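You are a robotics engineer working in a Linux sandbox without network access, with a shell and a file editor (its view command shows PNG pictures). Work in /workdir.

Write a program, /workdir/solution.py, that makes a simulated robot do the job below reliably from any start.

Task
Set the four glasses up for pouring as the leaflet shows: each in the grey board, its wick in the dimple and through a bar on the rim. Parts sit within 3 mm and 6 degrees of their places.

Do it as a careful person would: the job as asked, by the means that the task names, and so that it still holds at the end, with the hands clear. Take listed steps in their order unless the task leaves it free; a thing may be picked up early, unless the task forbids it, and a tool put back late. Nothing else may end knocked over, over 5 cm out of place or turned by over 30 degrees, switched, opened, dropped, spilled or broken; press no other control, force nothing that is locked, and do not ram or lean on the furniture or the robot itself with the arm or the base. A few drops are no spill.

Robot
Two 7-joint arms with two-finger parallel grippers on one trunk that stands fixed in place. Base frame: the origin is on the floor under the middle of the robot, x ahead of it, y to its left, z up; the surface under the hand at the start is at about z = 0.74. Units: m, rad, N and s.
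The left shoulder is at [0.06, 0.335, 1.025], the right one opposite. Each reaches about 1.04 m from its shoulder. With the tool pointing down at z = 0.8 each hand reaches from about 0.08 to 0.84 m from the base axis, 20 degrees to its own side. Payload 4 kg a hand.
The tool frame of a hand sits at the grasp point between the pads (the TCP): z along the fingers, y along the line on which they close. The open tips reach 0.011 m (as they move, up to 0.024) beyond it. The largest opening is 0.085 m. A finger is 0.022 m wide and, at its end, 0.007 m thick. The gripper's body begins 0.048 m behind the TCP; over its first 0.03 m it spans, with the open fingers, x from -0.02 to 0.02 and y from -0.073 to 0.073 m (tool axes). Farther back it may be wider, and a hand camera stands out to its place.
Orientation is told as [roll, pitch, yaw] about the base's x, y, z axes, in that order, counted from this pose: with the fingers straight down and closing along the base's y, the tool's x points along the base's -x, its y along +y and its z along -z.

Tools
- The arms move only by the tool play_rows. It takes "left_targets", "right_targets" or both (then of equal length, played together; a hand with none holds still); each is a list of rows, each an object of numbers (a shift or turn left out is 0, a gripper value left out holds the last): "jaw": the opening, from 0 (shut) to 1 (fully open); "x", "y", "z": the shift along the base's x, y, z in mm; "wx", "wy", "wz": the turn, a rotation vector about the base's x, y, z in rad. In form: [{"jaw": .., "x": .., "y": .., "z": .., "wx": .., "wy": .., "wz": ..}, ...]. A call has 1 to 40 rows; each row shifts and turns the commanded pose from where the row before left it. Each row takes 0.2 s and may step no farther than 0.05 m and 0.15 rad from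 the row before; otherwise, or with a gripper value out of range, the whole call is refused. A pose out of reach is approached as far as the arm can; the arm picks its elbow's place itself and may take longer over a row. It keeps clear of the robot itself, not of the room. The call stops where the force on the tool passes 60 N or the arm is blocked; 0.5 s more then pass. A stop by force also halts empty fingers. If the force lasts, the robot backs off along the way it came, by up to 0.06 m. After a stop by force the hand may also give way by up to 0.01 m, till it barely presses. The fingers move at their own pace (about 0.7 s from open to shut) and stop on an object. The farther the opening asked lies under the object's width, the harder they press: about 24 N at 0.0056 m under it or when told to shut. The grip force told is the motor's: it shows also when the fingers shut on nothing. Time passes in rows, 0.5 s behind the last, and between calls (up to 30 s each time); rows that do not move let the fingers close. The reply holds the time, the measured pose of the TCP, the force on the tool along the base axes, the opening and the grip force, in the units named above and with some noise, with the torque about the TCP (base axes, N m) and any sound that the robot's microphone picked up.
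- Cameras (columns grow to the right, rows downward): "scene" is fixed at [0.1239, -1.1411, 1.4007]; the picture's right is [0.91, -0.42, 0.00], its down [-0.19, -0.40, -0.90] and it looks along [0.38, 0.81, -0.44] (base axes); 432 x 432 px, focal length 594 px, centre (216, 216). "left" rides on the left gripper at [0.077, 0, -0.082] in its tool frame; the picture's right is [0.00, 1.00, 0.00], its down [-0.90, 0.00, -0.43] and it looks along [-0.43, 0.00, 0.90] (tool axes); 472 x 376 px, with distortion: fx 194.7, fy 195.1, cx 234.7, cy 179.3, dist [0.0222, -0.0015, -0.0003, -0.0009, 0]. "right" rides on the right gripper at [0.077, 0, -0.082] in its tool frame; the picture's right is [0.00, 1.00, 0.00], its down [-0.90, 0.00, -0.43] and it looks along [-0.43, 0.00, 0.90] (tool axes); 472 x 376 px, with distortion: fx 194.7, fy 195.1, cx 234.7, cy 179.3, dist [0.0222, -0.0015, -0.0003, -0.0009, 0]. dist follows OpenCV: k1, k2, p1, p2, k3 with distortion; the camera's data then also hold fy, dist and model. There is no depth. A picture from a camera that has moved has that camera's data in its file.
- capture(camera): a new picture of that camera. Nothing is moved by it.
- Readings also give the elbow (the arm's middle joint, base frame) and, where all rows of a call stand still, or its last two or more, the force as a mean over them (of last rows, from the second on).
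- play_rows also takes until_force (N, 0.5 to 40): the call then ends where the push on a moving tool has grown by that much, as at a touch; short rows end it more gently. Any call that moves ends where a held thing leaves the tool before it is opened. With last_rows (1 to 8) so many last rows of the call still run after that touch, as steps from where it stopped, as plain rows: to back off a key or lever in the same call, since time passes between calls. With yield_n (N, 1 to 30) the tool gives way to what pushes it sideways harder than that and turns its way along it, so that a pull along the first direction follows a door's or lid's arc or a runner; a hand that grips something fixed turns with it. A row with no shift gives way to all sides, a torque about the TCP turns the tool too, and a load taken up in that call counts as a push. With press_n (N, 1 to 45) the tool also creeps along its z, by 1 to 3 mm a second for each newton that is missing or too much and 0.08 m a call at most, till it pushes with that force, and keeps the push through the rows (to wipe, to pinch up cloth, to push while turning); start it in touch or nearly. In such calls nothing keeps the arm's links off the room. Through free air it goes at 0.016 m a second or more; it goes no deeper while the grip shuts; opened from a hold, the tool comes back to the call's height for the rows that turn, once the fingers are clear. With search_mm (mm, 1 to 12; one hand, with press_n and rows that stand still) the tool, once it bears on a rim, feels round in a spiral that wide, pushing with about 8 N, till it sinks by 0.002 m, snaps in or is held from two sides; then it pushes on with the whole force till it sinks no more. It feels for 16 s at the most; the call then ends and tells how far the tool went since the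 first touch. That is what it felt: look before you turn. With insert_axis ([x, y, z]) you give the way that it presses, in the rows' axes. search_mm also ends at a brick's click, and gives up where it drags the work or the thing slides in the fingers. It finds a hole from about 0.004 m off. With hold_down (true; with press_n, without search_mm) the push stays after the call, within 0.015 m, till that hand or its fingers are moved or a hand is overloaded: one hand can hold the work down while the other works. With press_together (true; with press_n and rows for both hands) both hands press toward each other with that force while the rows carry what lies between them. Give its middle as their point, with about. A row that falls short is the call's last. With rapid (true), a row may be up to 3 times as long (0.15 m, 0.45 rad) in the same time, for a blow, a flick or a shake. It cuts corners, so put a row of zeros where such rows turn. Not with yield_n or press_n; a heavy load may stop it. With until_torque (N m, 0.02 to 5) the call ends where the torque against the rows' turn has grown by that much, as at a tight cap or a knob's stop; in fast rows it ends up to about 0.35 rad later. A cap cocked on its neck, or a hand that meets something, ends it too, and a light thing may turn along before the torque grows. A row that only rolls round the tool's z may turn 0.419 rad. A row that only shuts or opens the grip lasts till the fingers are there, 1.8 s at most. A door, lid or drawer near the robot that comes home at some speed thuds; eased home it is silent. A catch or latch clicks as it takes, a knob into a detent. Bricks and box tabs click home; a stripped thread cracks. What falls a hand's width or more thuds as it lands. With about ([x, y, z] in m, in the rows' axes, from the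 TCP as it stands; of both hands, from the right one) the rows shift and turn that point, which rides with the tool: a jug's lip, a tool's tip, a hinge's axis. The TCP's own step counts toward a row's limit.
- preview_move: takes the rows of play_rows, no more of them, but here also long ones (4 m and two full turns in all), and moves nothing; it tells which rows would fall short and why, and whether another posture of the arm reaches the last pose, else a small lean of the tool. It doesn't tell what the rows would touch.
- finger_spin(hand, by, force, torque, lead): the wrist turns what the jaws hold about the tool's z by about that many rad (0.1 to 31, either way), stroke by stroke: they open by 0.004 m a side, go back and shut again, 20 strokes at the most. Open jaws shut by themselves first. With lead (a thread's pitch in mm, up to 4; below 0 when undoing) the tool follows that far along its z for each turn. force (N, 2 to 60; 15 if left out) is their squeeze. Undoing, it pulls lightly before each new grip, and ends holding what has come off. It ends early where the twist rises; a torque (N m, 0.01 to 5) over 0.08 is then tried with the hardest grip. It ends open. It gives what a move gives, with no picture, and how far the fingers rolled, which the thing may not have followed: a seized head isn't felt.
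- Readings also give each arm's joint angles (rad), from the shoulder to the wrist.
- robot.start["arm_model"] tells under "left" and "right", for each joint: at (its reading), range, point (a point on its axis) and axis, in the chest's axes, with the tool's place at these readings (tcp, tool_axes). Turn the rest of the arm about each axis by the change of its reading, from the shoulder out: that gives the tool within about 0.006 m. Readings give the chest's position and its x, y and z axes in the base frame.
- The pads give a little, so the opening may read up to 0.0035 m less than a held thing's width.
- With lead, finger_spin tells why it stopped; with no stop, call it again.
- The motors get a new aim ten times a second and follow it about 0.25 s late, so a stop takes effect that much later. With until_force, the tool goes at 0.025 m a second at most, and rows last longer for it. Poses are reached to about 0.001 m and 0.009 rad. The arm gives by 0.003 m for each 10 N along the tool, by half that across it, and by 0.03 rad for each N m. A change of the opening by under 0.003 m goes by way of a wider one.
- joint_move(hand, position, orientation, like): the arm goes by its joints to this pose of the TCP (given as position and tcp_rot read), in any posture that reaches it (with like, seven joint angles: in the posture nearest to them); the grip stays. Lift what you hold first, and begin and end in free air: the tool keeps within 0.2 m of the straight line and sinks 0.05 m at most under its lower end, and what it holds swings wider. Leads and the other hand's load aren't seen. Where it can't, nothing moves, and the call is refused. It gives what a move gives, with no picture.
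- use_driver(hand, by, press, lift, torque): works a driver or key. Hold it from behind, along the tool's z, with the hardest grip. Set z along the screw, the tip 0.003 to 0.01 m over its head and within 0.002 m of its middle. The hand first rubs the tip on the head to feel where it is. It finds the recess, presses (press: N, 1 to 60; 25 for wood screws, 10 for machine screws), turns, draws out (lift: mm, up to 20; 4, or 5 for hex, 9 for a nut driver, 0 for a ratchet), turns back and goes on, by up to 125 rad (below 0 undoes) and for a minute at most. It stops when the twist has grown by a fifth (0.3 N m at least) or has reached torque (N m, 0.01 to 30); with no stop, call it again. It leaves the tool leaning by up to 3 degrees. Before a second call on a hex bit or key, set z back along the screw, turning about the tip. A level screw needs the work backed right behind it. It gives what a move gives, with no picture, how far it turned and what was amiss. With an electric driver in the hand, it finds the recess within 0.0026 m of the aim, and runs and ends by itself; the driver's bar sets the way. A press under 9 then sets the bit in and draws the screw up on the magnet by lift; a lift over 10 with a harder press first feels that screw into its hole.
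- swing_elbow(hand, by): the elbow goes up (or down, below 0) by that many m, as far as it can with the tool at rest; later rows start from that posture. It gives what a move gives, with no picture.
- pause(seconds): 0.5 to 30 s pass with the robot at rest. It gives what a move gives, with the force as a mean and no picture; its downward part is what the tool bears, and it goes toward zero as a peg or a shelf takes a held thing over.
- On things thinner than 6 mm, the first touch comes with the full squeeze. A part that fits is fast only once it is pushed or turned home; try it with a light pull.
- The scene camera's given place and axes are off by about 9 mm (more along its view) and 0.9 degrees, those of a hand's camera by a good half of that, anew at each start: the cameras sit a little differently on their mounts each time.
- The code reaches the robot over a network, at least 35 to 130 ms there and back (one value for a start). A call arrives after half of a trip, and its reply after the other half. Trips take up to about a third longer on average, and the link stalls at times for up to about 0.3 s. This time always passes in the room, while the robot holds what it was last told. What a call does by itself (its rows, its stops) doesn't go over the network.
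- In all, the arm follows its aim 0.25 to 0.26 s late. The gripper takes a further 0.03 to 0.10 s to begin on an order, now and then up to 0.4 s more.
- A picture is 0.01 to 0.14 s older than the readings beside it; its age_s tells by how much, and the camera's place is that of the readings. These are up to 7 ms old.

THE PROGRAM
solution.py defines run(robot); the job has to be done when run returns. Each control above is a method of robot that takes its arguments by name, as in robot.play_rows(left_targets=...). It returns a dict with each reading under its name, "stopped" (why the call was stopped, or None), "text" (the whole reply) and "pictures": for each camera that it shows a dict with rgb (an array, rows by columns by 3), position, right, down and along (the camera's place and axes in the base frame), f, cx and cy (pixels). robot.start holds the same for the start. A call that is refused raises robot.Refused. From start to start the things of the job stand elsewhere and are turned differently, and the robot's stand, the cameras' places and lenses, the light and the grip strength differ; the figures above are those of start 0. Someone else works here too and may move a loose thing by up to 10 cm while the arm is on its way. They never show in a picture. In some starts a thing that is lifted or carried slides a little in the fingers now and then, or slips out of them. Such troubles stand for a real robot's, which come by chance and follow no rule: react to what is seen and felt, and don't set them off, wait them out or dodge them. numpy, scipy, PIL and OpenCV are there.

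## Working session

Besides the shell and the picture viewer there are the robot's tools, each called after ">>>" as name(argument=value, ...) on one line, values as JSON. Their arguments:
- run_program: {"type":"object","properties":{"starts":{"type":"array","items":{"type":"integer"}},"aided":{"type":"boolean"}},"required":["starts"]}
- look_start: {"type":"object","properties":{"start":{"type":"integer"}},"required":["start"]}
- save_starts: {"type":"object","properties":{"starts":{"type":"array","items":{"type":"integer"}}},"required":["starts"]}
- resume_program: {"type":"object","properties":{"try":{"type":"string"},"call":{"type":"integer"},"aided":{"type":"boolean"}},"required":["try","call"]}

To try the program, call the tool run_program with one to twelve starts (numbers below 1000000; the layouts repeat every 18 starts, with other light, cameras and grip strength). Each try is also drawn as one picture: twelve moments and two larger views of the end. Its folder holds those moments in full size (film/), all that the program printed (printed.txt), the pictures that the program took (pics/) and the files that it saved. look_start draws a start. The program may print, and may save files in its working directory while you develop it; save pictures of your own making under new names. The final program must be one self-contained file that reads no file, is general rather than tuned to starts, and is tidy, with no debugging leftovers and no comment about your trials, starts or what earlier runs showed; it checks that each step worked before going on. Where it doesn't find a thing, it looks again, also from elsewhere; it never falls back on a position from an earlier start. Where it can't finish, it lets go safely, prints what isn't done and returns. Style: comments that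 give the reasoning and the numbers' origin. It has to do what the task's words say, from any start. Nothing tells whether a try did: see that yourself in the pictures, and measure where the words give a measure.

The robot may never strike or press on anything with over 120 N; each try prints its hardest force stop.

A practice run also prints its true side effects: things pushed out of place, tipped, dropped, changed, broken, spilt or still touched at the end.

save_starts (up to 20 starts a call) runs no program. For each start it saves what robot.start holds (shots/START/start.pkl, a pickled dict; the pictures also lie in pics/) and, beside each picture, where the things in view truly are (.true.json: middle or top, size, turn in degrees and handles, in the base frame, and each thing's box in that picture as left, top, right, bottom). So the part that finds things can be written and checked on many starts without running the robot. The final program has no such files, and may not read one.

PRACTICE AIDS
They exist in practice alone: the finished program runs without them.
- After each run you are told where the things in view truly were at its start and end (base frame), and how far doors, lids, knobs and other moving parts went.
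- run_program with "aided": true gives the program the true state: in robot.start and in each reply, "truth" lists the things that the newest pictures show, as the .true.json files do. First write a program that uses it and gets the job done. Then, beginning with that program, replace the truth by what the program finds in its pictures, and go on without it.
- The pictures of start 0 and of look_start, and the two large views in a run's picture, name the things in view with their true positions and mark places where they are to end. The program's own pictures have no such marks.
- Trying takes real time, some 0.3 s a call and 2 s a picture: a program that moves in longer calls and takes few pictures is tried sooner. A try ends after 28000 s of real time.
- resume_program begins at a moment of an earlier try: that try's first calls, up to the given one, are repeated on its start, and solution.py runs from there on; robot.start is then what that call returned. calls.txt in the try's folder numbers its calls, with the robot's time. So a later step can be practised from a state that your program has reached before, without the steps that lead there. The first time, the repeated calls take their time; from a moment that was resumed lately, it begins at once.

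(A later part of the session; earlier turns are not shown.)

```bash
cd /workdir; cat src/a_base.py src/b_view.py
```

```text
"""Sets four candle glasses up for pouring: glasses into the board, wicks into the dimples, bars on."""
import functools
import itertools

import cv2
import numpy as np
from scipy import ndimage, optimize
from scipy.spatial.transform import Rotation

DEG = np.pi / 180
X, Y, UP = np.eye(3)
TABLE = 0.74

BOARD = (0.330, 0.092, 0.025)
SOCKETS = (0.12, 0.04, -0.04, -0.12)
SOCKET_FLOOR = 0.012
GLASS = (0.050, 0.050, 0.058)
RIM_RADIUS = 0.0232
DIMPLE_FLOOR, DIMPLE_DEPTH = 0.004, 0.002
WICK = (0.003, 0.003, 0.095)
TAB, TAB_RADIUS = 0.001, 0.0075
REST = (0.170, 0.040, 0.013)
POCKETS = (0.063, 0.021, -0.021, -0.063)
POCKET_FLOOR = 0.008
BAR = (0.068, 0.018, 0.015)
BAR_FEET, BAR_SPAN = 0.006, 0.054
LEAFLET = (0.42, 0.20, 0.265)
SIZES = dict(board=BOARD, amber=GLASS, frosted=GLASS, wick=WICK, rest=REST, bar=BAR, leaflet=LEAFLET)
ORDER = ("amber", "frosted", "frosted", "amber")
COUNTS = dict(amber=2, frosted=2, wick=4, bar=4)
NAMES = dict(amber="amber glass", frosted="frosted glass", wick="wick", bar="bar")


def turn(vector):
    return Rotation.from_rotvec(vector).as_matrix()


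def wrap(angle, period=2 * np.pi):
    return (angle + period / 2) % period - period / 2


def ramp(value, low, high):
    return np.clip((value - low) / (high - low), 0, 1)


def norm(vector):
    return np.linalg.norm(vector, axis=-1)


def unit(vector):
    return vector / norm(vector)[..., None]


def grid(*axes):
    return np.stack(np.meshgrid(*axes, indexing="ij"), -1)


def circle(count):
    angles = np.arange(count) * 2 * np.pi / count
    return np.c_[np.cos(angles), np.sin(angles), np.zeros(count)]


class Pose:
    """Where a frame lies: its origin p and its axes, the columns of R."""

    def __init__(self, p=(0, 0, 0), R=np.eye(3)):
        self.p, self.R = np.array(p, float), R

    def __matmul__(self, other):
        return Pose(self.p + self.R @ other.p, self.R @ other.R)

    def __call__(self, points):
        return np.asarray(points) @ self.R.T + self.p

    def inverse(self):
        return Pose(-self.R.T @ self.p, self.R.T)

    def shifted(self, by):
        return Pose(self.p + by, self.R)

    @property
    def yaw(self):
        return np.arctan2(self.R[1, 0], self.R[0, 0])

    @property
    def tilt(self):
        return np.arccos(np.clip(self.R[2, 2], -1, 1))


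def fingertip(gap):
    """How far the tips reach beyond the TCP: they swing on an arc from 24 mm (shut) to 11 mm (open)."""
    return np.interp(gap, [0, 0.02, 0.04, 0.06, 0.07, 0.085], [0.024, 0.0236, 0.0218, 0.0183, 0.0158, 0.011])


def hand_boxes(gap):
    """The hand as boxes in the tool frame, ((x0, x1), (y0, y1), (z0, z1)) each."""
    tip, half = fingertip(gap), gap / 2
    finger = [((-0.011, 0.011), (half, half + 0.007), (tip - 0.008, tip)),
              ((-0.011, 0.011), (half, half + 0.014), (tip - 0.034, tip - 0.008)),
              ((-0.016, 0.016), (half, half + 0.033), (tip - 0.056, tip - 0.036)),
              ((-0.020, 0.020), (half, half / 2 + 0.052), (-0.095, tip - 0.058)),
              ((-0.020, 0.020), (0, 0.045), (-0.095, -0.048))]
    mirrored = [(x, (-y[1], -y[0]), z) for x, y, z in finger]
    camera = ((0.064, 0.097), (-0.014, 0.014), (-0.115, -0.084))
    body = [((-0.057, 0.038), (-0.03, 0.03), (-0.16, -0.083)),
            ((-0.040, 0.077), (-0.047, 0.047), (-0.17, -0.143)),
            ((-0.050, 0.050), (-0.05, 0.05), (-0.30, -0.22))]
    return finger + mirrored + [camera] + body


def box_points(box, spacing=0.008):
    axes = [np.linspace(low, high, int(np.ceil((high - low) / spacing)) + 1) for low, high in box]
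    points = grid(*axes).reshape(-1, 3)
    return points[np.isclose(points[:, :, None], box).any(2).sum(1) >= 2]


@functools.lru_cache(None)
def hand_points(gap):
    return np.vstack([box_points(box, 0.007 if box[2][1] > -0.03 else 0.012) for box in hand_boxes(gap)])


@functools.lru_cache(None)
def pieces(kind):
    """A thing as convex pieces, each a cloud of points in its frame."""
    length, width, height = SIZES[kind]
    if kind in ORDER:
        return [np.vstack([circle(32) * width / 2 + UP * z for z in np.linspace(0, height, 4)])]
    if kind == "wick":
        stem = [circle(4) * 0.002 + UP * z for z in np.linspace(0, height, 9)]
        return [circle(8) * TAB_RADIUS] + [np.vstack(pair) for pair in zip(stem, stem[1:])]
    if kind == "leaflet":
        # It leans back by 25 degrees; the hand may pass over its foot.
        return [grid([-length / 2, length / 2], [(z - 0.01) * np.tan(25 * DEG) - width / 2, width / 2], [z]).reshape(-1, 3)
                for z in np.arange(0.01, height + 0.01, 0.01)]
    spans = [((-length / 2, length / 2), (0, height))]
    if kind == "bar":
        spans = [((-length / 2, length / 2), (BAR_FEET, height)), ((-length / 2, -BAR_SPAN / 2), (0, BAR_FEET)),
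                 ((BAR_SPAN / 2, length / 2), (0, BAR_FEET))]
    return [box_points((x, (-width / 2, width / 2), z)) for x, z in spans]


class Trouble(Exception):
    """A step did not go as planned."""


class Thing:
    """A part on the table. Its frame lies in the middle of its foot, z up and x along its length."""

    def __init__(self, kind, pose, astray=False):
        self.kind, self.pose, self.size, self.astray = kind, pose, np.array(SIZES[kind]), astray

    @property
    def middle(self):
        return self.pose(UP * self.size[2] / 2)


def disc(radius):
    return cv2.getStructuringElement(cv2.MORPH_ELLIPSE, (2 * radius + 1,) * 2)


def thin_lines(image):
    """By how much each pixel stands out as part of something bright and under 7 px wide."""
    return cv2.morphologyEx(cv2.GaussianBlur(image.astype(np.float32), (0, 0), 0.6), cv2.MORPH_TOPHAT, disc(3))


class View:
    """A hand camera's picture, with the maps between its pixels and the room."""

    def __init__(self, picture, tool, gap, mount):
        self.rgb = picture["rgb"].astype(np.float32)
        self.focal = np.array([picture["f"], picture["fy"]])
        self.centre = np.array([picture["cx"], picture["cy"]])
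        self.distortion = picture["dist"]
        axes = np.array([picture["right"], picture["down"], picture["along"]]).T
        self.nominal = Pose(picture["position"], Rotation.from_matrix(axes).as_matrix())
        self.tool, self.gap, self.layers = tool, gap, {}
        self.remount(mount)

    def remount(self, mount):
        self.camera = self.nominal @ mount

    def pixels(self, points):
        local = (points - self.camera.p) @ self.camera.R
        depth = np.maximum(local[..., 2], 1e-3)
        x, y = np.clip(local[..., 0] / depth, -2, 2), np.clip(local[..., 1] / depth, -2, 2)
        k1, k2, p1, p2, k3 = self.distortion
        r2 = x * x + y * y
        gain = 1 + r2 * (k1 + r2 * (k2 + r2 * k3))
        bent = [x * gain + 2 * p1 * x * y + p2 * (r2 + 2 * x * x), y * gain + p1 * (r2 + 2 * y * y) + 2 * p2 * x * y]
        return np.stack(bent, -1) * self.focal + self.centre

    def sample(self, image, points):
        """The image's values where the points show; NaN outside the picture."""
        spot = self.pixels(points)
        return ndimage.map_coordinates(image, [spot[..., 1], spot[..., 0]], order=1, cval=np.nan)

    def read(self, layer, points, held=False):
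        image = self.layers[layer]
        return self.sample(image if held else np.where(self.hidden, np.nan, image), points)

    def classify(self, table_colour):
        relative = (self.rgb + 2) / (table_colour + 2)
        r, g, b = np.moveaxis(relative, -1, 0)
        smooth = np.log(cv2.GaussianBlur(relative.astype(np.float32), (0, 0), 0.6))
        light, red, blue = smooth[..., 1], smooth[..., 0] - smooth[..., 1], smooth[..., 2] - smooth[..., 1]
        cold = blue - red
        wood = ramp(blue, -0.05, -0.12) * ramp(red, 0.18, 0.11) * ramp(light, -0.45, -0.15)
        self.layers = dict(
            table=ramp(np.hypot(red, blue), 0.11, 0.06),
            board=ramp(cold, 0.31, 0.40) * ramp(light, 0.12, 0),
            amber=ramp(red, 0.07, 0.17) * ramp(light, -0.1, -0.35),
            frosted=ramp(cold, 0.07, 0.15) * ramp(light, -0.28, -0.12) * ramp(cold, 0.42, 0.36),
            wood=wood, light=light, red=red, blue=blue, b=b, yellow=g - 0.8 * b, warm=r - 0.63 * b,
            thin=np.minimum(np.maximum(thin_lines(b) / 0.2, thin_lines(g - 0.8 * b) / 0.07), 1.5))
        background = (cv2.medianBlur(self.rgb.astype(np.uint8), 25) + 2.0) / (table_colour + 2)
        self.layers["speck"] = np.minimum(norm(smooth - np.log(background)), 0.6)
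        self.layers["stem"] = cv2.dilate(ramp(self.layers["thin"], 0.3, 0.7) * (1 - wood), disc(1))
        self.hidden = self.covered([self.tool(grid(*box).reshape(-1, 3)) for box in hand_boxes(self.gap)[:10]], 1)

    def covered(self, clouds, margin):
        """The pixels that convex clouds of points cover, with a margin of so many pixels."""
        mask = np.zeros(self.rgb.shape[:2], np.uint8)
        for cloud in clouds:
            cv2.fillConvexPoly(mask, cv2.convexHull(self.pixels(cloud).round().astype(np.int32)), 1)
        return cv2.dilate(mask, np.ones((2 * margin + 1,) * 2, np.uint8)) > 0


def table_colour(views):
    """The commonest hue in front of the robot is the table top's."""
    points = grid(np.arange(0.42, 0.8, 0.015), np.arange(-0.48, 0.16, 0.015), [TABLE]).reshape(-1, 3)
    colours = np.vstack([np.stack([view.sample(view.rgb[..., i], points) for i in range(3)], -1) for view in views])
    colours = colours[colours[:, 1] > 45]
    hues = np.log((colours[:, [0, 2]] + 2) / (colours[:, [1]] + 2))
    alike = norm(hues[::20, None] - hues) < 0.05
    return np.median(colours[alike[alike.sum(1).argmax()]], 0)


def nearest(views, point):
    return sorted(views, key=lambda view: norm(view.camera.p - point))[:3]
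```

```bash
cd /workdir; cat src/i_job.py
```

```text
# -------------------------------------------------------------------------------------- the job

# Hand places from which the camera sees the whole table, each part from two places or more.
SURVEY = ((0.46, -0.45), (0.46, -0.19), (0.46, 0.07), (0.68, 0.06), (0.68, -0.19), (0.68, -0.45))
# Azimuth, lean, place along the board and height over the table. Turning the hand about
# tells a fault of the camera's seat from a fault of the board's place.
CALIBRATION = ((0, 20, 0, 0.24), (-60, 10, 0.06, 0.27), (0, 5, -0.04, 0.25), (80, 10, 0, 0.26),
               (120, -5, 0.04, 0.27), (40, 25, -0.05, 0.25))
AROUND = ((-0.11, 0), (-0.02, 0.12), (0.09, 0), (-0.02, -0.12))      # camera places round a suspect
TRIES = 6           # setbacks in a row, after which a slot is left as it is
ROUNDS = 30         # setbacks in all


class Job:
    """The right hand does the job, so only its camera is calibrated. The left brings it what it cannot reach."""

    def __init__(self, robot):
        self.bench, self.refused, self.calibrated = Bench(), robot.Refused, False
        self.right, self.left = (Hand(Arm(robot, side), self.bench) for side in ("right", "left"))
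        self.hand, self.arm = self.right, self.right.arm
        self.left.arm.park()

    def change_to(self, hand):
        """Only one hand is over the table at a time."""
        if hand is not self.hand:
            self.hand.arm.go_home()
            self.hand.arm.park()
            self.hand = hand
            hand.arm.go_home()

    def survey(self, count):
        """Looks the whole table over, each time from slightly other places."""
        arm, bench = self.arm, self.bench
        arm.go_home()
        offset = turn(UP * 2.4 * count) @ X * 0.025 * (count > 0)
        views = []
        for place in SURVEY:
            arm.move(Pose(np.r_[place, HOME[2]] + offset, arm.home.R), gap=FULL_GAP)
            views.append(arm.look())
        if not self.calibrated:
            self.calibrate_camera(views)
        bench.find_fixtures(views)
        bench.measure_board(views, 0.01)
        if count:
            self.inspect(*bench.slots)
        bench.find_upright(views)
        for kind in ("amber", "frosted", "bar", "wick"):        # the large first, as they would mislead about the small
            self.find_strays(kind, views)

    def find_strays(self, kind, views):
        """Takes a close look, from four sides, at each place where a missing part may be."""
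        bench, dismissed = self.bench, []
        while bench.missing(kind) and len(dismissed) < 3:
            guesses = bench.hunches(views, kind, dismissed)
            if not guesses:
                return
            suspect = Thing(kind, guesses[0])
            close = [self.hand.look_from(np.r_[suspect.middle[:2] + offset, 0.995]) for offset in AROUND]
            pose, quality = fit_stray(close, kind, bench.hunches(close, kind, dismissed, suspect.middle) + guesses)
            if quality > SURE["stray"]:
                bench.add_stray(kind, pose, close)
            else:
                dismissed.append(suspect)

    def set_upright(self, thing):
        """Stands a fallen, hemmed-in or far part up in the open, if one of the hands can grip it."""
        for _ in range(4):      # at worst: out of a corner, upside down to its side, stood up; one to spare
            moves = ((hand, hand.righting_move(thing)) for hand in (self.right, self.left))
            hand, move = next((entry for entry in moves if entry[1]), (None, None))
            if not move:
                return
            grasp, goal = move
            self.change_to(hand)
            hand.pick(thing, grasp)
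            hand.put_on_table(goal)
            self.change_to(self.right)
            thing.pose = settle(thing.kind, goal)
            thing.astray = thing.pose.tilt > DEG
            if not thing.astray:
                return

    def calibrate_camera(self, views):
        """The camera sits some 5 mm and half a degree off its given place, far more than the parts allow."""
        arm, bench = self.arm, self.bench
        arm.table_colour = table_colour(views)
        for view in views:
            view.classify(arm.table_colour)
        bench.find_fixtures(views)
        close = [self.hand.look_from(bench.board.pose([along, 0, height]), azimuth * DEG, lean * DEG)
                 for azimuth, lean, along, height in CALIBRATION]
        arm.mount = calibrate(views + close, bench.board.pose)
        for view in views:
            view.remount(arm.mount)
        self.calibrated = True

    def inspect(self, *slots):
        """Looks at each slot from both sides, at a slant at which the wick's end stands out beside a bar."""
        for slot in slots:
            eyes = [self.bench.socket(slot).p + [-0.05, side, 0.24] for side in (-0.12, 0.12)]
            eyes.sort(key=lambda eye: norm(eye - self.arm.tool.p))
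            self.bench.read_slot(slot, [self.hand.look_from(eye) for eye in eyes])

    def fetch(self, kind, goals, *beside):
        """Picks up the loose part of that kind that is easiest to take to one of the goals; returns that goal.

        At the goal, the fingers may come close to the things beside.
        """
        hand, parts = self.hand, [thing for thing in self.bench.loose if thing.kind == kind]
        for out_of_reach in [None] + parts:
            if out_of_reach:
                self.set_upright(out_of_reach)
            plans = [(*hand.planner(part).plan(part, grasps(kind), goals, hand.planner(part, *beside)), part)
                     for part in parts if not part.astray]
            cost, grasp, goal, part = min(plans, key=cost_of, default=(np.inf, None, None, None))
            if cost < np.inf:
                hand.pick(part, grasp)
                return goal
        raise Trouble(f"no {NAMES[kind]} shows within reach")

    def seat_glass(self, slot):
        hand, bench = self.hand, self.bench
        goal = self.fetch(slot.kind, all_round(bench.socket(slot)))
        # A glass that has slid half out of the fingers may tilt; it can still be seated if a new grip is no better.
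        limit = 0.008 if slot.failures < 2 else 0.02
        hand.look_at_load(limit)
        hand.carry(goal)
        bench.measure_board([hand.look_at_load(limit)], 0.006)
        floor = bench.socket(slot).p
        hand.descend(floor + UP * (BOARD[2] - SOCKET_FLOOR + 0.003), 5)
        if hand.touch_down(floor[2], 6, 0.003) > 0.003:
            raise Trouble("the glass does not enter its socket")
        self.leave(slot, "glass")

    def hover(self, slot, goal, height, limit):
        """Brings the load between the slot's glass and its neighbour, where one picture shows load and rim.

        The bright tab also stands out there against the board.
        """
        hand, along = self.hand, self.bench.board.pose.R @ X
        toward_camera = (goal @ hand.in_hand.inverse()).R @ X @ along
        # A bar that is held by its ends would hide a glass that lies beyond it.
        side = -np.sign(toward_camera) if hand.held.kind == "bar" and abs(toward_camera) > 0.7 else np.sign(slot.along)
        hand.carry(goal.shifted(along * side * 0.04 - X * 0.014 + UP * height))
        self.bench.measure_glass(slot, hand.look_at_load(limit))

    def stand_wick(self, slot):
        hand, bench = self.hand, self.bench
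        self.hover(slot, self.fetch("wick", all_round(bench.dimple(slot))), GLASS[2] + 0.016, 0.002)
        floor = bench.dimple(slot).p
        hand.descend(floor + UP * (DIMPLE_DEPTH + 0.003), 3)
        above = hand.touch_down(floor[2], 2, 0.001)
        if above < -0.002:      # it is held higher than was thought, so its height tells nothing
            self.arm.rub(0.002, 2.5)
        # The tab has 0.75 mm of play. If it has landed on the dimple's edge, it drops in as it is slid round.
        for radius in (0.001, 0.002, 0.003):
            if above > DIMPLE_DEPTH * 0.4:
                self.arm.rub(radius, 2.5)
                above = hand.foot[2] - floor[2]
        if above > DIMPLE_DEPTH * 0.4:
            raise Trouble("the tab does not find the dimple")
        self.leave(slot, "wick")

    def lay_bar(self, slot):
        hand, bench = self.hand, self.bench
        seat = bench.bar_seat(slot)
        wick_end = DIMPLE_FLOOR + WICK[2] - GLASS[2]        # over the rim
        goal = self.fetch("bar", [seat, seat @ Pose(R=turn(UP * np.pi))], slot.wick, slot.glass)
        self.hover(slot, goal, wick_end + 0.02, 0.004)
        seat = bench.bar_seat(slot).p
        # The countersink under the bar catches the wick's end from 3.5 mm off; the feet then go round the rim.
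        hand.descend(seat + UP * (wick_end + BAR_FEET + 0.003), 2.5)
        hand.descend(seat + UP * (BAR_FEET + 0.003), 2.5)
        above = hand.touch_down(seat[2], 3, 0.002)
        if above > BAR_FEET / 2:
            raise Trouble("the bar does not settle on the rim")
        # Let go from just above, the bar is centred once more, and the opening tips cannot catch inside the rim.
        self.arm.steer(hand.in_hand.p, seat + UP * (above + 0.0018))
        self.leave(slot, "bar")

    def leave(self, slot, part):
        """Lets the held part go in its slot, and looks whether it sits right."""
        self.bench.loose.remove(self.hand.held)
        setattr(slot, part, self.hand.held)
        self.hand.release()
        self.inspect(slot)
        if part in slot.lacks():
            raise Trouble(f"the {part} does not sit right")

    def fill_slots(self):
        """In the leaflet's order: all glasses, then all wicks, then all bars."""
        for part, step in (("glass", self.seat_glass), ("wick", self.stand_wick), ("bar", self.lay_bar)):
            for slot in self.bench.slots:
                if slot.lacks()[:1] == [part] and slot.failures < TRIES:
                    try:
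                        step(slot)
                    except (Trouble, self.refused):
                        slot.failures += 1
                        raise
                    slot.failures = 0
        self.inspect(*self.bench.slots[::-1])
        if any(slot.lacks() and slot.failures < TRIES for slot in self.bench.slots):
            raise Trouble("a part has left its place")

    def work(self):
        """After any setback the hand is freed and the table is looked at anew, so no stale knowledge is used."""
        for count in range(ROUNDS):
            try:
                self.hand.let_go()
                self.change_to(self.right)
                self.survey(count)
                for thing in sorted(self.bench.loose, key=lambda thing: -thing.middle[2]):      # the upper ones first
                    if thing.astray:
                        self.set_upright(thing)
                self.fill_slots()
                break
            except (Trouble, self.refused) as trouble:
                print("Setback:", trouble)
        try:
            self.hand.let_go()
            self.hand.arm.go_home()
        except (Trouble, self.refused) as trouble:
            print("The hand could not withdraw:", trouble)


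def run(robot):
    job = Job(robot)
    job.work()
    undone = [f"socket {number} from the left lacks its {', '.join(slot.lacks())}"
              for number, slot in enumerate(job.bench.slots, 1) if slot.lacks()]
    print("Not done: " + "; ".join(undone) if undone else "All four glasses are set up.")
```

```bash
cd /workdir; cat src/c_fit.py src/d_map.py src/d_stray.py
```

```text
SURE = dict(board=0.2, amber=0.35, frosted=0.35, seated=0.09, wick=0.2, stub=0.4, bar=0.33, stray=0.3)
OUTLINES = dict(board=("warm", -0.15), amber=("red", 0.1), frosted=("b", 0.15), bar=("blue", -0.1))


def step_probes(layer, points, normals, reach, contrast):
    """Probes for an edge: the layer is higher inside than outside."""
    return layer, np.stack([points - normals * reach, points + normals * reach]), np.array([1, -1]) / contrast


def ridge_probes(layer, points, normals, reach, contrast):
    """Probes for a line: the layer is higher on it than beside it (lower, if contrast is negative)."""
    spots = np.stack([points, points - normals * reach, points + normals * reach])
    return layer, spots, np.array([1, -0.5, -0.5]) / contrast


def rectangle(size, spacing):
    """Points on the sides of a box's top, away from the corners, and their outward normals."""
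    points, normals = [], []
    for out, along in ((0, 1), (1, 0)):
        count = max(5, round(size[along] / spacing))
        for sign, place in itertools.product((-1, 1), np.linspace(-0.5, 0.5, count) * (size[along] - 0.008)):
            normals.append(sign * np.eye(3)[out])
            points.append(normals[-1] * size[out] / 2 + np.eye(3)[along] * place + UP * size[2])
    return np.array(points), np.array(normals)


def outline(kind, eye, count):
    """Points on a thing's outline as seen from eye, and the outward normals there; all in the thing's frame."""
    ahead = UP * SIZES[kind][2] / 2 - eye
    across = np.linalg.svd(ahead[None])[2][1:].T
    cones = []
    for piece in pieces(kind):
        shadow = (piece - eye) @ across / ((piece - eye) @ ahead)[:, None]
        hull = cv2.convexHull(shadow.astype(np.float32), returnPoints=False)[:, 0]
        starts, ends = piece[hull], piece[np.roll(hull, -1)]
        normals = np.cross(starts - eye, ends - eye)
        normals *= (np.sign(normals @ (eye - piece.mean(0))) / norm(normals))[:, None]
        cones.append((starts, ends, normals, norm(shadow[hull] - shadow[np.roll(hull, -1)])))
    starts, ends, normals, lengths = map(np.concatenate, zip(*cones))
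    places = np.interp((np.arange(count) + 0.5) / count * lengths.sum(), np.r_[0, lengths.cumsum()], np.arange(len(lengths) + 1))
    edge = places.astype(int)
    points, normals = starts[edge] + (ends - starts)[edge] * (places % 1)[:, None], normals[edge]
    # Where one piece lies in front of another, its edge is no part of the outline.
    covered = np.any([((points + normals * 0.001 - eye) @ cone[2].T).max(1) < 0 for cone in cones], 0)
    return points[~covered], normals[~covered]


def outline_probes(kind, view, pose):
    """Probes for a thing in any attitude, with the layer in which all its faces differ from table and board."""
    eye = pose.inverse()(view.camera.p)
    layer, contrast = OUTLINES[kind]
    return [step_probes(layer, *outline(kind, eye, 100 if kind == "board" else 60), 1.5 * norm(eye) / view.focal[0], contrast)]


def probes(kind, view, pose):
    eye = pose.inverse()(view.camera.p)
    pixel = norm(eye - UP * SIZES[kind][2] * (kind != "wick")) / view.focal[0]
    if kind in ORDER:
        ring = circle(48)
        contrast = 0.1 if kind == "frosted" else -0.1
        rim = ridge_probes("b", ring * RIM_RADIUS + UP * GLASS[2], ring, 0.0015 + 1.7 * pixel, contrast)
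        near = ring[(ring @ eye > 0.035) & (ring @ eye > 0.5 * norm(eye[:2]))]
        layer, contrast = ("b", 0.15) if kind == "frosted" else ("red", 0.08)
        return [rim, step_probes(layer, near * GLASS[0] / 2, near, 2.5 * pixel, contrast)]
    if kind == "wick":
        ring = circle(24)
        return [step_probes(layer, ring * TAB_RADIUS + UP * 0.001, ring, 1.5 * pixel, contrast)
                for layer, contrast in (("b", 0.4), ("blue", 0.15))]
    if kind == "board":
        return outline_probes(kind, view, pose)
    return [step_probes("yellow", *rectangle(SIZES[kind], 0.008), 1.5 * pixel, 0.1)]


def agreement(view, probe, turns, shifts, held):
    """For many poses at once: each probe's verdict from -1 to 1, NaN where it is hidden."""
    layer, spots, weights = probe
    values = view.read(layer, np.einsum("mij,knj->mkni", turns, spots, optimize=True) + shifts[:, None, None], held)
    signal = np.einsum("mkn,k->mn", values, weights)
    return signal / (1 + abs(signal))


def fit(views, kind, guess, spans, held=False, model=probes):
    """The pose near guess that best explains the pictures, and how well it does (0 to 1)."""
    frame = views[0].tool @ Pose(UP * 0.012) if held else Pose(guess.p)
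    local = frame.inverse() @ guess
    tests = [(view, probe) for view in views for probe in model(kind, view, guess)]
    free = np.flatnonzero(spans)
    random = np.random.default_rng(0)
    trials = random.uniform(-1, 1, (1200, len(free)))
    trials[0] = 0
    for _ in range(12):
        moves = np.zeros((len(trials), 6))
        moves[:, free] = trials * np.array(spans)[free]
        turned = frame.R @ turn(moves[:, 3:])
        turns, shifts = turned @ local.R, frame(moves[:, :3]) + turned @ local.p
        verdicts = np.hstack([agreement(view, probe, turns, shifts, held) for view, probe in tests])
        scores = np.nansum(verdicts, 1) / np.maximum(np.isfinite(verdicts).sum(1), 0.5 * verdicts.shape[1])
        ranks = np.argsort(0.01 * (trials ** 2).sum(1) - scores)[:16]
        best, offsets = ranks[0], trials[ranks] - trials[ranks[0]]
        trials = np.vstack([trials[best], trials[best] + random.normal(0, 0.3, (160, len(ranks))) @ offsets])
        trials = trials.clip(-1.5, 1.5)
    return Pose(shifts[best], turns[best]), scores[best]


def stem_probes(view, pose, heights):
    eye = pose.inverse()(view.camera.p)
    pixel = norm(eye - UP * heights.mean()) / view.focal[0]
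    return ridge_probes("thin", heights[:, None] * UP, unit(np.cross(UP, eye)), 0.0015 + 2 * pixel, 0.4)


def stub_probes(kind, view, pose):
    """The end of a wick that shows above a bar."""
    return [stem_probes(view, pose, np.linspace(0.072, WICK[2] - 0.001, 16))]


def tab_probes(kind, view, pose):
    """A tab mirrors light or dark, but unlike the wick's other end it is wide. One diameter shows from anywhere."""
    across = unit(np.cross(UP, pose.inverse()(view.camera.p)))
    points = np.outer(np.r_[np.linspace(-0.006, -0.004, 6), np.linspace(0.004, 0.006, 6)], across)
    return [("speck", np.stack([points, unit(points) * 0.011]) + UP * 0.0005, np.array([1, -1]) / 0.15)]


def end_probes(kind, view, pose):
    """Tells the ends of a lying glass apart: an amber one's closed end looks paler, a frosted one's open end."""
    ring, contrast = circle(12) * 0.012, 0.1 if kind == "amber" else -0.1
    facing = abs(pose.inverse()(view.camera.p)[2] - GLASS[2] / 2) > 0.07 and pose.tilt > 60 * DEG
    return [("b", np.stack([ring, ring + UP * GLASS[2]]), np.array([1, -1]) / contrast)] * int(facing)


def stray_probes(kind, view, pose):
    """Probes for a part in any attitude. A line that goes on beyond a wick's ends counts against it."""
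    if kind == "bar":
        return outline_probes(kind, view, pose)
    if kind in ORDER:
        return outline_probes(kind, view, pose) + end_probes(kind, view, pose)
    heights = np.linspace(0.011, WICK[2] - 0.001, 36)
    layer, inner, weights = stem_probes(view, pose, heights)
    outer = stem_probes(view, pose, np.where(heights > WICK[2] / 2, 2 * WICK[2] + 0.001 - heights, -heights))[1]
    return [(layer, np.vstack([inner, outer]), np.r_[weights, -weights]), *tab_probes(kind, view, pose)]


def shows_top(views, pose):
    """A bar's top is evenly lit, to 3 %, but for its hole. Its side and underside vary by 8 % and more."""
    points = grid(np.linspace(-0.03, 0.03, 31), np.linspace(-0.005, 0.005, 6), [BAR[2]]).reshape(-1, 3)
    points = pose(points[norm(points[:, :2]) > 0.0045])
    return any(view.read("light", points).std() < 0.055 for view in views)


def flat(shift, yaw=0):
    """The spans of a search in which a part stays on the ground."""
    return [shift, shift, 0, 0, 0, yaw]


def calibrate(views, board):
    """The camera's true seat on the hand and the board's pose, from the board's outline in many views."""
    points, normals = rectangle(BOARD, 0.008)
    points = points - UP * 0.001

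    def poses(state):
        return Pose(state[:3], turn(state[3:6])), board @ Pose([*state[6:8], 0], turn(UP * state[8]))

    def edges(view, pose, reach):
        offsets = np.linspace(-reach, reach, 41)
        spots, outward = pose(points), normals @ pose.R.T
        profiles = view.read("warm", spots[:, None] + offsets[:, None] * outward[:, None])
        slopes = ndimage.gaussian_filter1d(profiles, 0.0006 * 20 / reach, order=1, axis=1)
        usable = np.isfinite(slopes).all(1) & (((view.camera.p - spots) * outward).sum(1) < 0)
        slopes = np.nan_to_num(slopes)
        peak = np.maximum(slopes - 0.6 * slopes.max(1, keepdims=True), 0) + 1e-12
        found = spots + outward * (peak @ offsets / peak.sum(1))[:, None]
        usable &= view.read("board", found - outward * 0.005) > 0.5
        usable &= view.read("table", found + outward * 0.005) > 0.5
        return usable, view.camera.inverse()(found[usable])

    def misses(state, sightings):
        mount, pose = poses(state)
        errors = []
        for view, (usable, rays) in zip(views, sightings):
            camera = pose.inverse() @ view.nominal @ mount
            way = rays @ camera.R.T
            hits = camera.p + way * ((points[0, 2] - camera.p[2]) / way[:, 2])[:, None]
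            errors.append(((hits - points[usable]) * normals[usable]).sum(1) / norm(rays) * view.focal[0])
        return np.concatenate(errors)

    state = np.zeros(9)
    for reach in (0.02, 0.008, 0.005, 0.005):
        for view in views:
            view.remount(poses(state)[0])
        sightings = [edges(view, poses(state)[1], reach) for view in views]
        if sum(len(rays) for _, rays in sightings) < 150:
            raise Trouble("too little of the board's outline shows")
        result = optimize.least_squares(misses, state, args=(sightings,), loss="soft_l1", f_scale=0.2, x_scale=1e-3)
        state = result.x
    if np.median(abs(result.fun)) > 0.5:
        raise Trouble("the views of the board do not agree")
    return poses(state)[0]


CELL = 0.002
CELLS = grid(np.arange(0.30, 1.10, CELL), np.arange(-0.72, 0.38, CELL), [0])[:, :, 0]


def cell_of(points):
    index = np.round((points[..., :2] - CELLS[0, 0, :2]) / CELL).astype(np.int32)
    return np.clip(index, 0, np.array(CELLS.shape[:2], np.int32) - 1)


def mosaic(views, layer, height):
    """A layer seen from straight above, for things at that height. Steep views count most."""
    points = CELLS + UP * height
    total, weights = np.zeros((2, *points.shape[:2]))
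    for view in views:
        values = view.read(layer, points)
        weight = ((view.camera.p[2] - height) / norm(points - view.camera.p)) ** 10 * np.isfinite(values)
        total += weight * np.nan_to_num(values)
        weights += weight
    return (total / (weights + 1e-9)).astype(np.float32)


def bare_table(views, combine=np.fmax):
    """Where any view sees the table top itself; with np.fmin, where all do that have the place in sight."""
    bare = combine.reduce([view.read("table", CELLS + UP * TABLE) for view in views])
    return cv2.medianBlur(np.nan_to_num(bare).astype(np.float32), 3)


def outside(u, v, kind):
    """How far a point of the top view lies outside the part's outline."""
    length, width, _ = SIZES[kind]
    return np.hypot(u, v) - width / 2 if kind in ORDER else np.maximum(abs(u) - length / 2, abs(v) - width / 2)


def table_top(views):
    """Each cell's distance from the table's edge, negative off the table."""
    patches, labels, stats, _ = cv2.connectedComponentsWithStats((bare_table(views) > 0.5).astype(np.uint8))
    # The floor is of nearly the same hue and may pass for the table in one view, but not in all.
    largest = labels == 1 + stats[1:, cv2.CC_STAT_AREA].argmax() if patches > 1 else False
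    cells = cv2.findNonZero(cv2.erode((largest & (bare_table(views, np.fmin) > 0.5)).astype(np.uint8), None, iterations=5))
    if cells is None:
        raise Trouble("the table does not show")
    top = cv2.fillConvexPoly(np.zeros(labels.shape, np.uint8), cv2.convexHull(cells), 1)
    return (ndimage.distance_transform_edt(top) - ndimage.distance_transform_edt(1 - top) + 5) * CELL


def matches(image, allowed, kind, yaws, least):
    """Poses on the allowed cells, best first, where the image is high inside the part's outline and low round it."""
    half = int((np.hypot(*SIZES[kind][:2]) / 2 + 0.016) / CELL)
    offsets = grid(*[np.arange(-half, half + 1) * CELL] * 2)
    scores = []
    for yaw in yaws:
        u, v = np.moveaxis(offsets @ turn(UP * yaw)[:2, :2], -1, 0)
        distance = outside(u, v, kind)
        counted = v < 0.04 - LEAFLET[1] / 2 if kind == "leaflet" else True
        inner, band = (distance < -0.001) & counted, (distance > 0.003) & (distance < 0.014) & counted
        scores.append(cv2.filter2D(image, -1, inner / inner.sum() - band / band.sum(), borderType=cv2.BORDER_CONSTANT))
    score, which = np.max(scores, 0) * allowed, np.argmax(scores, 0)
    found = []
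    while score.max() > least and len(found) < 8:
        cell = np.unravel_index(score.argmax(), score.shape)
        found.append(Pose(CELLS[cell] + UP * TABLE, turn(UP * yaws[which[cell]])))
        local = found[-1].inverse()(CELLS)
        score[outside(local[..., 0], local[..., 1], kind) < 0.4 * SIZES[kind][1]] = 0
    return found


class Relief:
    """How high things stand over each cell of the table."""

    def __init__(self, things):
        clouds = [thing.pose(piece) for thing in things for piece in pieces(thing.kind)]
        self.heights = np.full(CELLS.shape[:2], TABLE, np.float32)
        for piece in sorted(clouds, key=lambda piece: piece[:, 2].max()):
            hull = cv2.convexHull(np.ascontiguousarray(cell_of(piece)[:, ::-1]))
            cv2.fillConvexPoly(self.heights, hull, piece[:, 2].max())
        self.widened = {}

    def within(self, margin):
        """The greatest height within margin of each cell."""
        if margin not in self.widened:
            self.widened[margin] = cv2.dilate(self.heights, disc(round(margin / CELL)))
        return self.widened[margin]

    def lift(self, points, margin):
        """How far the points must rise to pass over everything within margin of them."""
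        cells = cell_of(points)
        return (self.within(margin)[cells[..., 0], cells[..., 1]] - points[..., 2]).max(-1)


# ----------------------------------------------------------------------- parts that have fallen

TRACES = dict(amber="amber", frosted="frosted", wick="stem", bar="wood")      # the layer that shows each kind
# The attitudes in which a part comes to rest on level ground. A wick lies on its tab's edge and its end.
LIES = dict(amber=[turn(Y * tip * DEG) for tip in (0, 90, 180)],
            wick=[turn(Y * tip * DEG) for tip in (0, 93.6)],
            bar=[turn(X * tip * DEG) for tip in (0, 90, 180, 270)])
LIES["frosted"] = LIES["amber"]


def hunches(views, kind, known, allowed, low, high, pitch):
    """Poses between the corners low and high, best first, in which the part fills a place that looks like it.

    Each view votes for or against each voxel, unless a known thing or the floor shows there.
    """
    voxels = grid(*[np.arange(start, end, pitch, dtype=np.float32) for start, end in zip(low, high)])
    clouds = [thing.pose(piece) for thing in known for piece in pieces(thing.kind)]
    table, votes = CELLS[allowed ^ ndimage.binary_erosion(allowed)] + UP * TABLE, 0
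    for view in views:
        telling = view.covered([table], 0) & ~view.covered(clouds, 2) & ~view.hidden
        votes = votes + np.nan_to_num(view.sample((2 * view.layers[TRACES[kind]] - 1) * telling, voxels))
    votes *= allowed[tuple(np.moveaxis(cell_of(voxels), -1, 0))]
    spots, size = voxels[votes > 1.2], np.array(SIZES[kind])
    if len(spots) < 5:
        return []
    # Any two such voxels may lie on the part's long axis.
    random = np.random.default_rng(0)
    first, second = spots[random.integers(len(spots), size=(2, 500000))]
    pairs = np.flatnonzero(abs(norm(second - first) / size.max() - 0.6) < 0.4)[:30000]
    along = unit(second[pairs] - first[pairs])
    across = unit(np.cross(along, random.normal(size=along.shape)))
    turns = np.roll(np.stack([along, across, np.cross(along, across)], -1), size.argmax(), -1)
    middles = (first[pairs] + second[pairs]) / 2 + along * random.normal(0, 0.15 * size.max(), (len(pairs), 1))
    core = grid(*[np.linspace(-0.45, 0.45, 9) * side if side == size.max() else [-0.3 * side, 0.3 * side]
                  for side in size]).reshape(-1, 3)
    places = (middles[:, None] + core @ turns.transpose(0, 2, 1) - low) / pitch
    scores = ndimage.map_coordinates(votes, np.moveaxis(places, -1, 0), order=1, mode="grid-constant", cval=-1).mean(1)
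    return [Pose(middles[i], turns[i]) @ Pose(-UP * size[2] / 2) for i in np.argsort(-scores)[:16] if scores[i] > 0.4]


def grounded(kind, middle, R):
    """The pose of a part with that attitude whose middle is over that point of the table."""
    pose = Pose(middle, R) @ Pose(-UP * SIZES[kind][2] / 2)
    return pose.shifted(UP * (TABLE - pose(np.vstack(pieces(kind)))[:, 2].min()))


def settle(kind, pose):
    """The pose made exact where it is nearly one of rest, since the fingertips must pass 1 mm over the table."""
    middle, R = pose(UP * SIZES[kind][2] / 2), pose.R
    if kind != "bar":       # round about its axis, so its y may be laid level
        R = turn(UP * np.arctan2(R[1, 2], R[0, 2])) @ turn(Y * pose.tilt)
    for lie in LIES[kind]:
        level = Pose(R=R @ lie.T)
        resting = Thing(kind, grounded(kind, middle, turn(UP * level.yaw) @ lie))
        if level.tilt < (6 if kind == "wick" else 10) * DEG and abs(resting.middle[2] - middle[2]) < 0.007:
            return resting.pose
    return Pose(middle, R) @ Pose(-UP * SIZES[kind][2] / 2)


def ways_up(kind, pose):
    """A hunch only tells where the long axis lies. A glass has a heavy foot, and does not land on its rim."""
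    turns = [pose.R @ turn(X * tip * DEG) for tip in range(0, 360, 90 if kind == "bar" else 180)]
    if kind in ORDER:
        turns = [np.eye(3)] + [R for R in turns if R[2, 2] > -0.4]
    return [Pose(Thing(kind, pose).middle, R) @ Pose(-UP * SIZES[kind][2] / 2) for R in turns]


def fit_stray(views, kind, guesses):
    """The best of many fits in all six freedoms, and its quality. The probes follow the pose from pass to pass."""
    fits = [(pose, 0) for guess in guesses for pose in ways_up(kind, guess)][:16]
    for keep, shift in ((len(fits), 0.008), (4, 0.005), (2, 0.003)):
        spans = [shift] * 3 + [shift / (0.08 if kind == "wick" else 0.02)] * 3
        fits = sorted((fit(views, kind, pose, spans, model=stray_probes) for pose, _ in fits[:keep]),
                      key=lambda entry: -entry[1])
    return fits[0]
```

```bash
cd /workdir; cat src/e_arm.py src/f_bench.py
```

```text
# --------------------------------------------------------------------------------------- the arms

FLIP = np.diag([1.0, -1, -1])                 # tool axes with the fingers down and the camera ahead
READING_ZERO = np.diag([-1.0, 1, -1])         # tool axes at which tcp_rot reads zero
CAMERA = np.array([0.077, 0, -0.082])         # in the tool frame
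WRIST = 0.3095                                # from the TCP back to the wrist's bend (arm_model)
REACH = 0.722                                 # shoulder to wrist: the links' 0.735, less a margin
FOLDED = 0.29                                 # the same: 0.24 with the elbow at its stop, and a margin
FULL_GAP = 0.085

# These are the right arm's; the left one's are their mirror images.
SHOULDER = (0.06, -0.335, 1.025)
PARK = (0.33, -0.45, 1.05)                    # before its own shoulder, out of the other arm's way
HOME = (0.46, -0.25, 1.03)                    # above everything on the table
HOME_JOINTS = (0.35, 0.1, 0.0, 1.95, 0.15, 0.65, -0.35)       # elbow up, wrist in mid travel
LOOKING_DOWN = 25 * DEG                       # the lean at which the camera looks straight down


def attitude(azimuth, lean, roll=0):
    """The tool's axes with its camera toward azimuth and its fingers leaning that way from straight down."""
    return Rotation.from_euler("ZXY", [azimuth, roll, -lean]).as_matrix() @ FLIP


def angles(R):
    """The inverse of attitude(). The azimuth is cut at -110 degrees, where the last joint's travel ends."""
    azimuth, roll = np.arctan2(R[0, 1], -R[1, 1]), -np.arcsin(np.clip(R[2, 1], -1, 1))
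    return np.array([wrap(azimuth - 70 * DEG) + 70 * DEG, np.arctan2(R[2, 0], -R[2, 2]), roll])


def between(start, end, share):
    first, last = angles(start.R), angles(end.R)
    return Pose(start.p + (end.p - start.p) * share, attitude(*(first + (last - first) * share)))


def course(start, end, step):
    """Poses that lead from start to end in steps of at most that length and 0.11 rad (a row may turn 0.15)."""
    turning = abs(angles(end.R) - angles(start.R)).sum()
    count = int(max(1, np.ceil(norm(end.p - start.p) / step), np.ceil(turning / 0.11)))
    return [between(start, end, (i + 1) / count) for i in range(count)]


def rows_along(path):
    steps = [np.r_[(end.p - start.p) * 1000, Rotation.from_matrix(end.R @ start.R.T).as_rotvec()]
             for start, end in zip(path, path[1:])]
    return [dict(zip(("x", "y", "z", "wx", "wy", "wz"), step.tolist())) for step in steps]


class Arm:
    """One arm, with its gripper and its camera."""

    def __init__(self, robot, side):
        self.robot, self.side, self.mount, self.table_colour = robot, side, Pose(), None
        sign = 1 if side == "right" else -1
        self.shoulder, self.parking, home = np.array([SHOULDER, PARK, HOME]) * [1, sign, 1]
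        self.home = Pose(home, attitude(0, LOOKING_DOWN))
        self.home_joints = np.array(HOME_JOINTS) * [sign, 1, sign, 1, sign, 1, sign]
        self.read(robot.start)

    def read(self, reply):
        turned = Rotation.from_euler("xyz", reply[self.side + "_tcp_rot"]).as_matrix()
        self.tool = Pose(reply[self.side + "_position"], turned @ READING_ZERO)
        self.gap, self.joints = reply[self.side + "_finger_gap"], reply[self.side + "_joint angles"]
        return reply.get("stopped")

    def play(self, rows, **options):
        return self.read(self.robot.play_rows(**{self.side + "_targets": rows}, **options))

    def stretch(self, tool):
        """How far the wrist is from the shoulder."""
        return norm(tool(-UP * WRIST) - self.shoulder)

    def move(self, *poses, step=0.035, gap=None, touch=None):
        """Goes through the poses. With touch (N) it ends at a contact, and tells whether there was one."""
        path = [self.tool]
        for pose in poses:
            path += course(path[-1], pose, step)
        rows = rows_along(path)
        if gap is not None:
            rows[0]["jaw"] = gap / FULL_GAP
        options = dict(until_force=touch) if touch else {}
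        for first in range(0, len(rows), 40):       # a call takes 40 rows
            stopped = self.play(rows[first:first + 40], **options)
            if stopped and not touch:
                raise Trouble(stopped)
            if stopped:
                return True
        return False

    def shift(self, by, **options):
        return self.move(self.tool.shifted(by), **options)

    def steer(self, point, target):
        """Brings a point of the tool frame to within 0.6 mm of target, which is what the joints' play allows."""
        for _ in range(8):
            miss = target - self.tool(point)
            if norm(miss * [1, 1, 0.5]) < 0.0006:
                return
            # A small miss is half play, and to correct all of it would swing the arm to and fro.
            miss *= 1 if norm(miss) > 0.002 else 0.5
            self.shift(miss, step=norm(miss) / 2.9)     # three rows: a single one overshoots
        if norm(target - self.tool(point)) > 0.003:
            raise Trouble("the arm does not reach its place")

    def rub(self, radius, force):
        """Presses down lightly, goes once round a circle and returns to its middle."""
        ring = circle(16) * radius
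        path = [self.tool.shifted(by) for by in (0, *ring, ring[0], 0, 0)]
        self.play(rows_along(path), press_n=force, insert_axis=[0, 0, -1])

    def grip(self, gap):
        self.play([dict(jaw=gap / FULL_GAP)])

    def rest(self):
        self.read(self.robot.pause(seconds=0.5))

    def look(self):
        """A picture with the arm at rest, since a picture is older than the pose that comes with it."""
        for _ in range(4):
            before = self.tool
            self.rest()
            if norm(self.tool.p - before.p) < 0.001:
                break
        view = View(self.robot.capture(camera=self.side)["pictures"][self.side], self.tool, self.gap, self.mount)
        if self.table_colour is not None:
            view.classify(self.table_colour)
        return view

    def go_home(self):
        """Straight up out of whatever is round the fingers, then home, in the usual posture."""
        self.move(self.tool.shifted(UP * np.clip(1.0 - self.tool.p[2], 0, 0.15)), self.home)
        if norm(self.joints - self.home_joints) > 2 or norm(self.tool.p - self.home.p) > 0.01:
            reading = Rotation.from_matrix(self.home.R @ READING_ZERO).as_euler("xyz")
            self.read(self.robot.joint_move(hand=self.side, position=self.home.p.tolist(),
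                                            orientation=reading.tolist(), like=self.home_joints.tolist()))

    def park(self):
        self.shift(self.parking - self.tool.p)


# ------------------------------------------------------------------------- what is on the table

class Slot:
    """A socket of the board, and those of its parts that have been seen to sit right."""

    def __init__(self, along, kind):
        self.along, self.kind = along, kind
        self.glass = self.wick = self.bar = None
        self.failures = 0

    def lacks(self):
        return [part for part in ("glass", "wick", "bar") if getattr(self, part) is None]


class Bench:
    """The fixtures, the loose parts and the slots, as the newest pictures show them."""

    def __init__(self):
        self.board = self.inland = self.room = None
        self.fixtures, self.loose = [], []
        self.slots = [Slot(along, kind) for along, kind in zip(SOCKETS, ORDER)]

    def things(self, *but):
        placed = [thing for slot in self.slots for thing in (slot.glass, slot.wick, slot.bar) if thing]
        return [thing for thing in self.fixtures + self.loose + placed if thing not in but]

    def missing(self, kind):
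        return COUNTS[kind] - sum(thing.kind == kind for thing in self.things())

    def socket(self, slot):
        return self.board.pose @ Pose([-slot.along, 0, SOCKET_FLOOR])

    def dimple(self, slot):
        return Pose(slot.glass.pose(UP * DIMPLE_FLOOR))

    def bar_seat(self, slot):
        """The leaflet shows each bar across the board."""
        return Pose(slot.glass.pose(UP * (GLASS[2] - BAR_FEET)), self.board.pose.R @ turn(UP * np.pi / 2))

    def find_fixtures(self, views):
        bare, grey = bare_table(views), mosaic(views, "board", TABLE + BOARD[2])
        self.inland = self.room = table_top(views)
        # Four glasses hide half of the board's grey, hence the low bar for it.
        boards = matches(grey, self.inland > 0, "board", np.arange(-180, 0, 3) * DEG, 0.25)
        if not boards:
            raise Trouble("the board does not show")
        # The leaflet stands at the back of the table and faces the robot.
        leaflets = matches((1 - bare) * (1 - grey), CELLS[..., 0] > 0.6, "leaflet", np.arange(-136, -44, 2) * DEG, 0.7)
        wood = mosaic(views, "wood", TABLE + REST[2])
        rests = matches(wood, self.inland > 0, "rest", np.arange(-180, 0, 4) * DEG, 0.5)
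        self.board = Thing("board", boards[0])
        self.fixtures = [self.board] + [Thing("leaflet", pose) for pose in leaflets[:1]]
        self.fixtures += [Thing("rest", fit(views, "rest", pose, flat(0.004, 0.05))[0]) for pose in rests[:1]]

    def measure_board(self, views, span):
        pose, quality = fit(views, "board", self.board.pose, flat(span, span / 0.25))
        if quality < SURE["board"]:
            raise Trouble("the board is not where it was")
        self.board.pose = pose

    def measure_glass(self, slot, view):
        """A glass has about 1 mm of play in its socket, which is more than the tab has in the dimple."""
        pose, quality = fit([view], slot.kind, slot.glass.pose, flat(0.005))
        if quality < SURE[slot.kind]:
            raise Trouble("a glass in the board is not where it was")
        slot.glass.pose = pose

    def read_slot(self, slot, views):
        """Finds out what sits right in a slot. Seen from two sides, a part at a wrong height does not fit."""
        pose, quality = fit(views, slot.kind, self.socket(slot), flat(0.002))
        # When its wick went in, the glass was measured from close above, which is better than this.
        if slot.wick and norm(pose.p - slot.glass.pose.p) < 0.004:
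            pose = slot.glass.pose
        slot.glass = slot.wick = slot.bar = None
        if quality < SURE["seated"]:
            return
        slot.glass = Thing(slot.kind, pose)
        # The stem is on the glass's axis above a bar's height only if the tab lies flat in the dimple.
        pose, quality = fit(views, "wick", self.dimple(slot), [0, 0, 0, 0.04, 0.04, 0], model=stub_probes)
        if quality < SURE["stub"]:
            return
        slot.wick = Thing("wick", pose)
        seat = self.bar_seat(slot)
        pose, quality = fit(views, "bar", seat, flat(0.004, 0.15))
        # The task allows 3 mm and 6 degrees; the rest is left for the error of measuring.
        if quality > SURE["bar"] and norm(pose.p - seat.p) < 0.0025 and abs(wrap(pose.yaw - seat.yaw)) < 5 * DEG:
            slot.bar = Thing("bar", pose)

    def find_upright(self, views):
        """Finds the parts that stand as they should, on the table or in the wicks' rest."""
        wicks = [thing.pose.p for thing in self.loose if thing.kind == "wick" and not thing.astray]
        wicks += [thing.pose([along, 0, POCKET_FLOOR]) for thing in self.fixtures if thing.kind == "rest"
                  for along in POCKETS]
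        self.loose = []
        free = (self.inland > -0.004) & (Relief(self.fixtures).within(0.006) < TABLE + 0.001)
        seeds = [("wick", Pose(foot), flat(0.004)) for foot in wicks]
        for kind in ("amber", "frosted"):
            seeds += [(kind, pose, flat(0.015)) for pose in matches(mosaic(views, kind, TABLE + 0.035), free, kind, [0], 0.35)]
        wood = mosaic(views, "wood", TABLE + BAR[2])
        seeds += [("bar", pose, flat(0.004, 0.1)) for pose in matches(wood, free, "bar", np.arange(0, 180, 7.5) * DEG, 0.5)]
        fits = [(kind, *fit(nearest(views, guess.p), kind, guess, spans)) for kind, guess, spans in seeds]
        for kind, pose, quality in sorted(fits, key=lambda entry: -entry[2]):
            apart = all(norm((thing.pose.p - pose.p)[:2]) > 0.015 for thing in self.loose)
            upright = kind != "bar" or shows_top(views, pose)
            if quality > SURE[kind] and apart and upright and self.missing(kind):
                self.loose.append(Thing(kind, pose))
        known = Relief(self.things()).within(0.012) > TABLE + 0.001
        self.room = ndimage.distance_transform_edt(((bare_table(views) > 0.3) | known) & (self.inland > 0)) * CELL

    def hunches(self, views, kind, dismissed, near=None):
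        """Where a part that is not accounted for may be: anywhere over the table, or near that point."""
        allowed = (self.inland > 0) & (Relief([thing for thing in self.fixtures if thing.kind == "leaflet"]).within(0.02) < TABLE + 0.001)
        corners = CELLS[allowed].min(0), CELLS[allowed].max(0)
        low, high, pitch = (*corners, 0.004) if near is None else (near - 0.08, near + 0.08, 0.002)
        # A wick that stands on the board is the highest that a part can reach.
        low[2], high[2] = TABLE, TABLE + BOARD[2] + WICK[2]
        # Any part may lie on the board, and a wick in a glass.
        see_through = ("board", *ORDER) if kind == "wick" else ("board",)
        known = [thing for thing in self.things() if thing.kind not in see_through]
        return hunches(views, kind, known + dismissed, allowed, low, high, pitch)

    def add_stray(self, kind, pose, views):
        """A part that has landed upright on the table and away from the board can be used as it is."""
        thing = Thing(kind, settle(kind, pose))
        standing = thing.pose.tilt < DEG and thing.pose.p[2] < TABLE + 0.001
        # Glass and bar have much the same outline when upside down, but then no rim or smooth top shows.
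        if standing and kind != "wick" and not (shows_top(views, thing.pose) if kind == "bar" else
                                                fit(views, kind, thing.pose, flat(0.002))[1] > SURE[kind]):
            thing.pose, standing = grounded(kind, thing.middle, thing.pose.R @ LIES[kind][2]), False
        x, y, _ = self.board.pose.inverse()(thing.middle)
        thing.astray = not standing or outside(x, y, "board") < 0.02
        self.loose.append(thing)

    def free_spots(self, thing, near):
        """Places on the bare table, nearest first and 24 mm apart, with room for the part and the open fingers."""
        radius = thing.size.max() / 2 + 0.024
        free = (self.room > radius) & (Relief(self.things(thing)).within(radius) < TABLE + 0.001)
        spots = CELLS[::12, ::12][free[::12, ::12]] + UP * TABLE
        return spots[np.argsort(norm(spots - near))]
```

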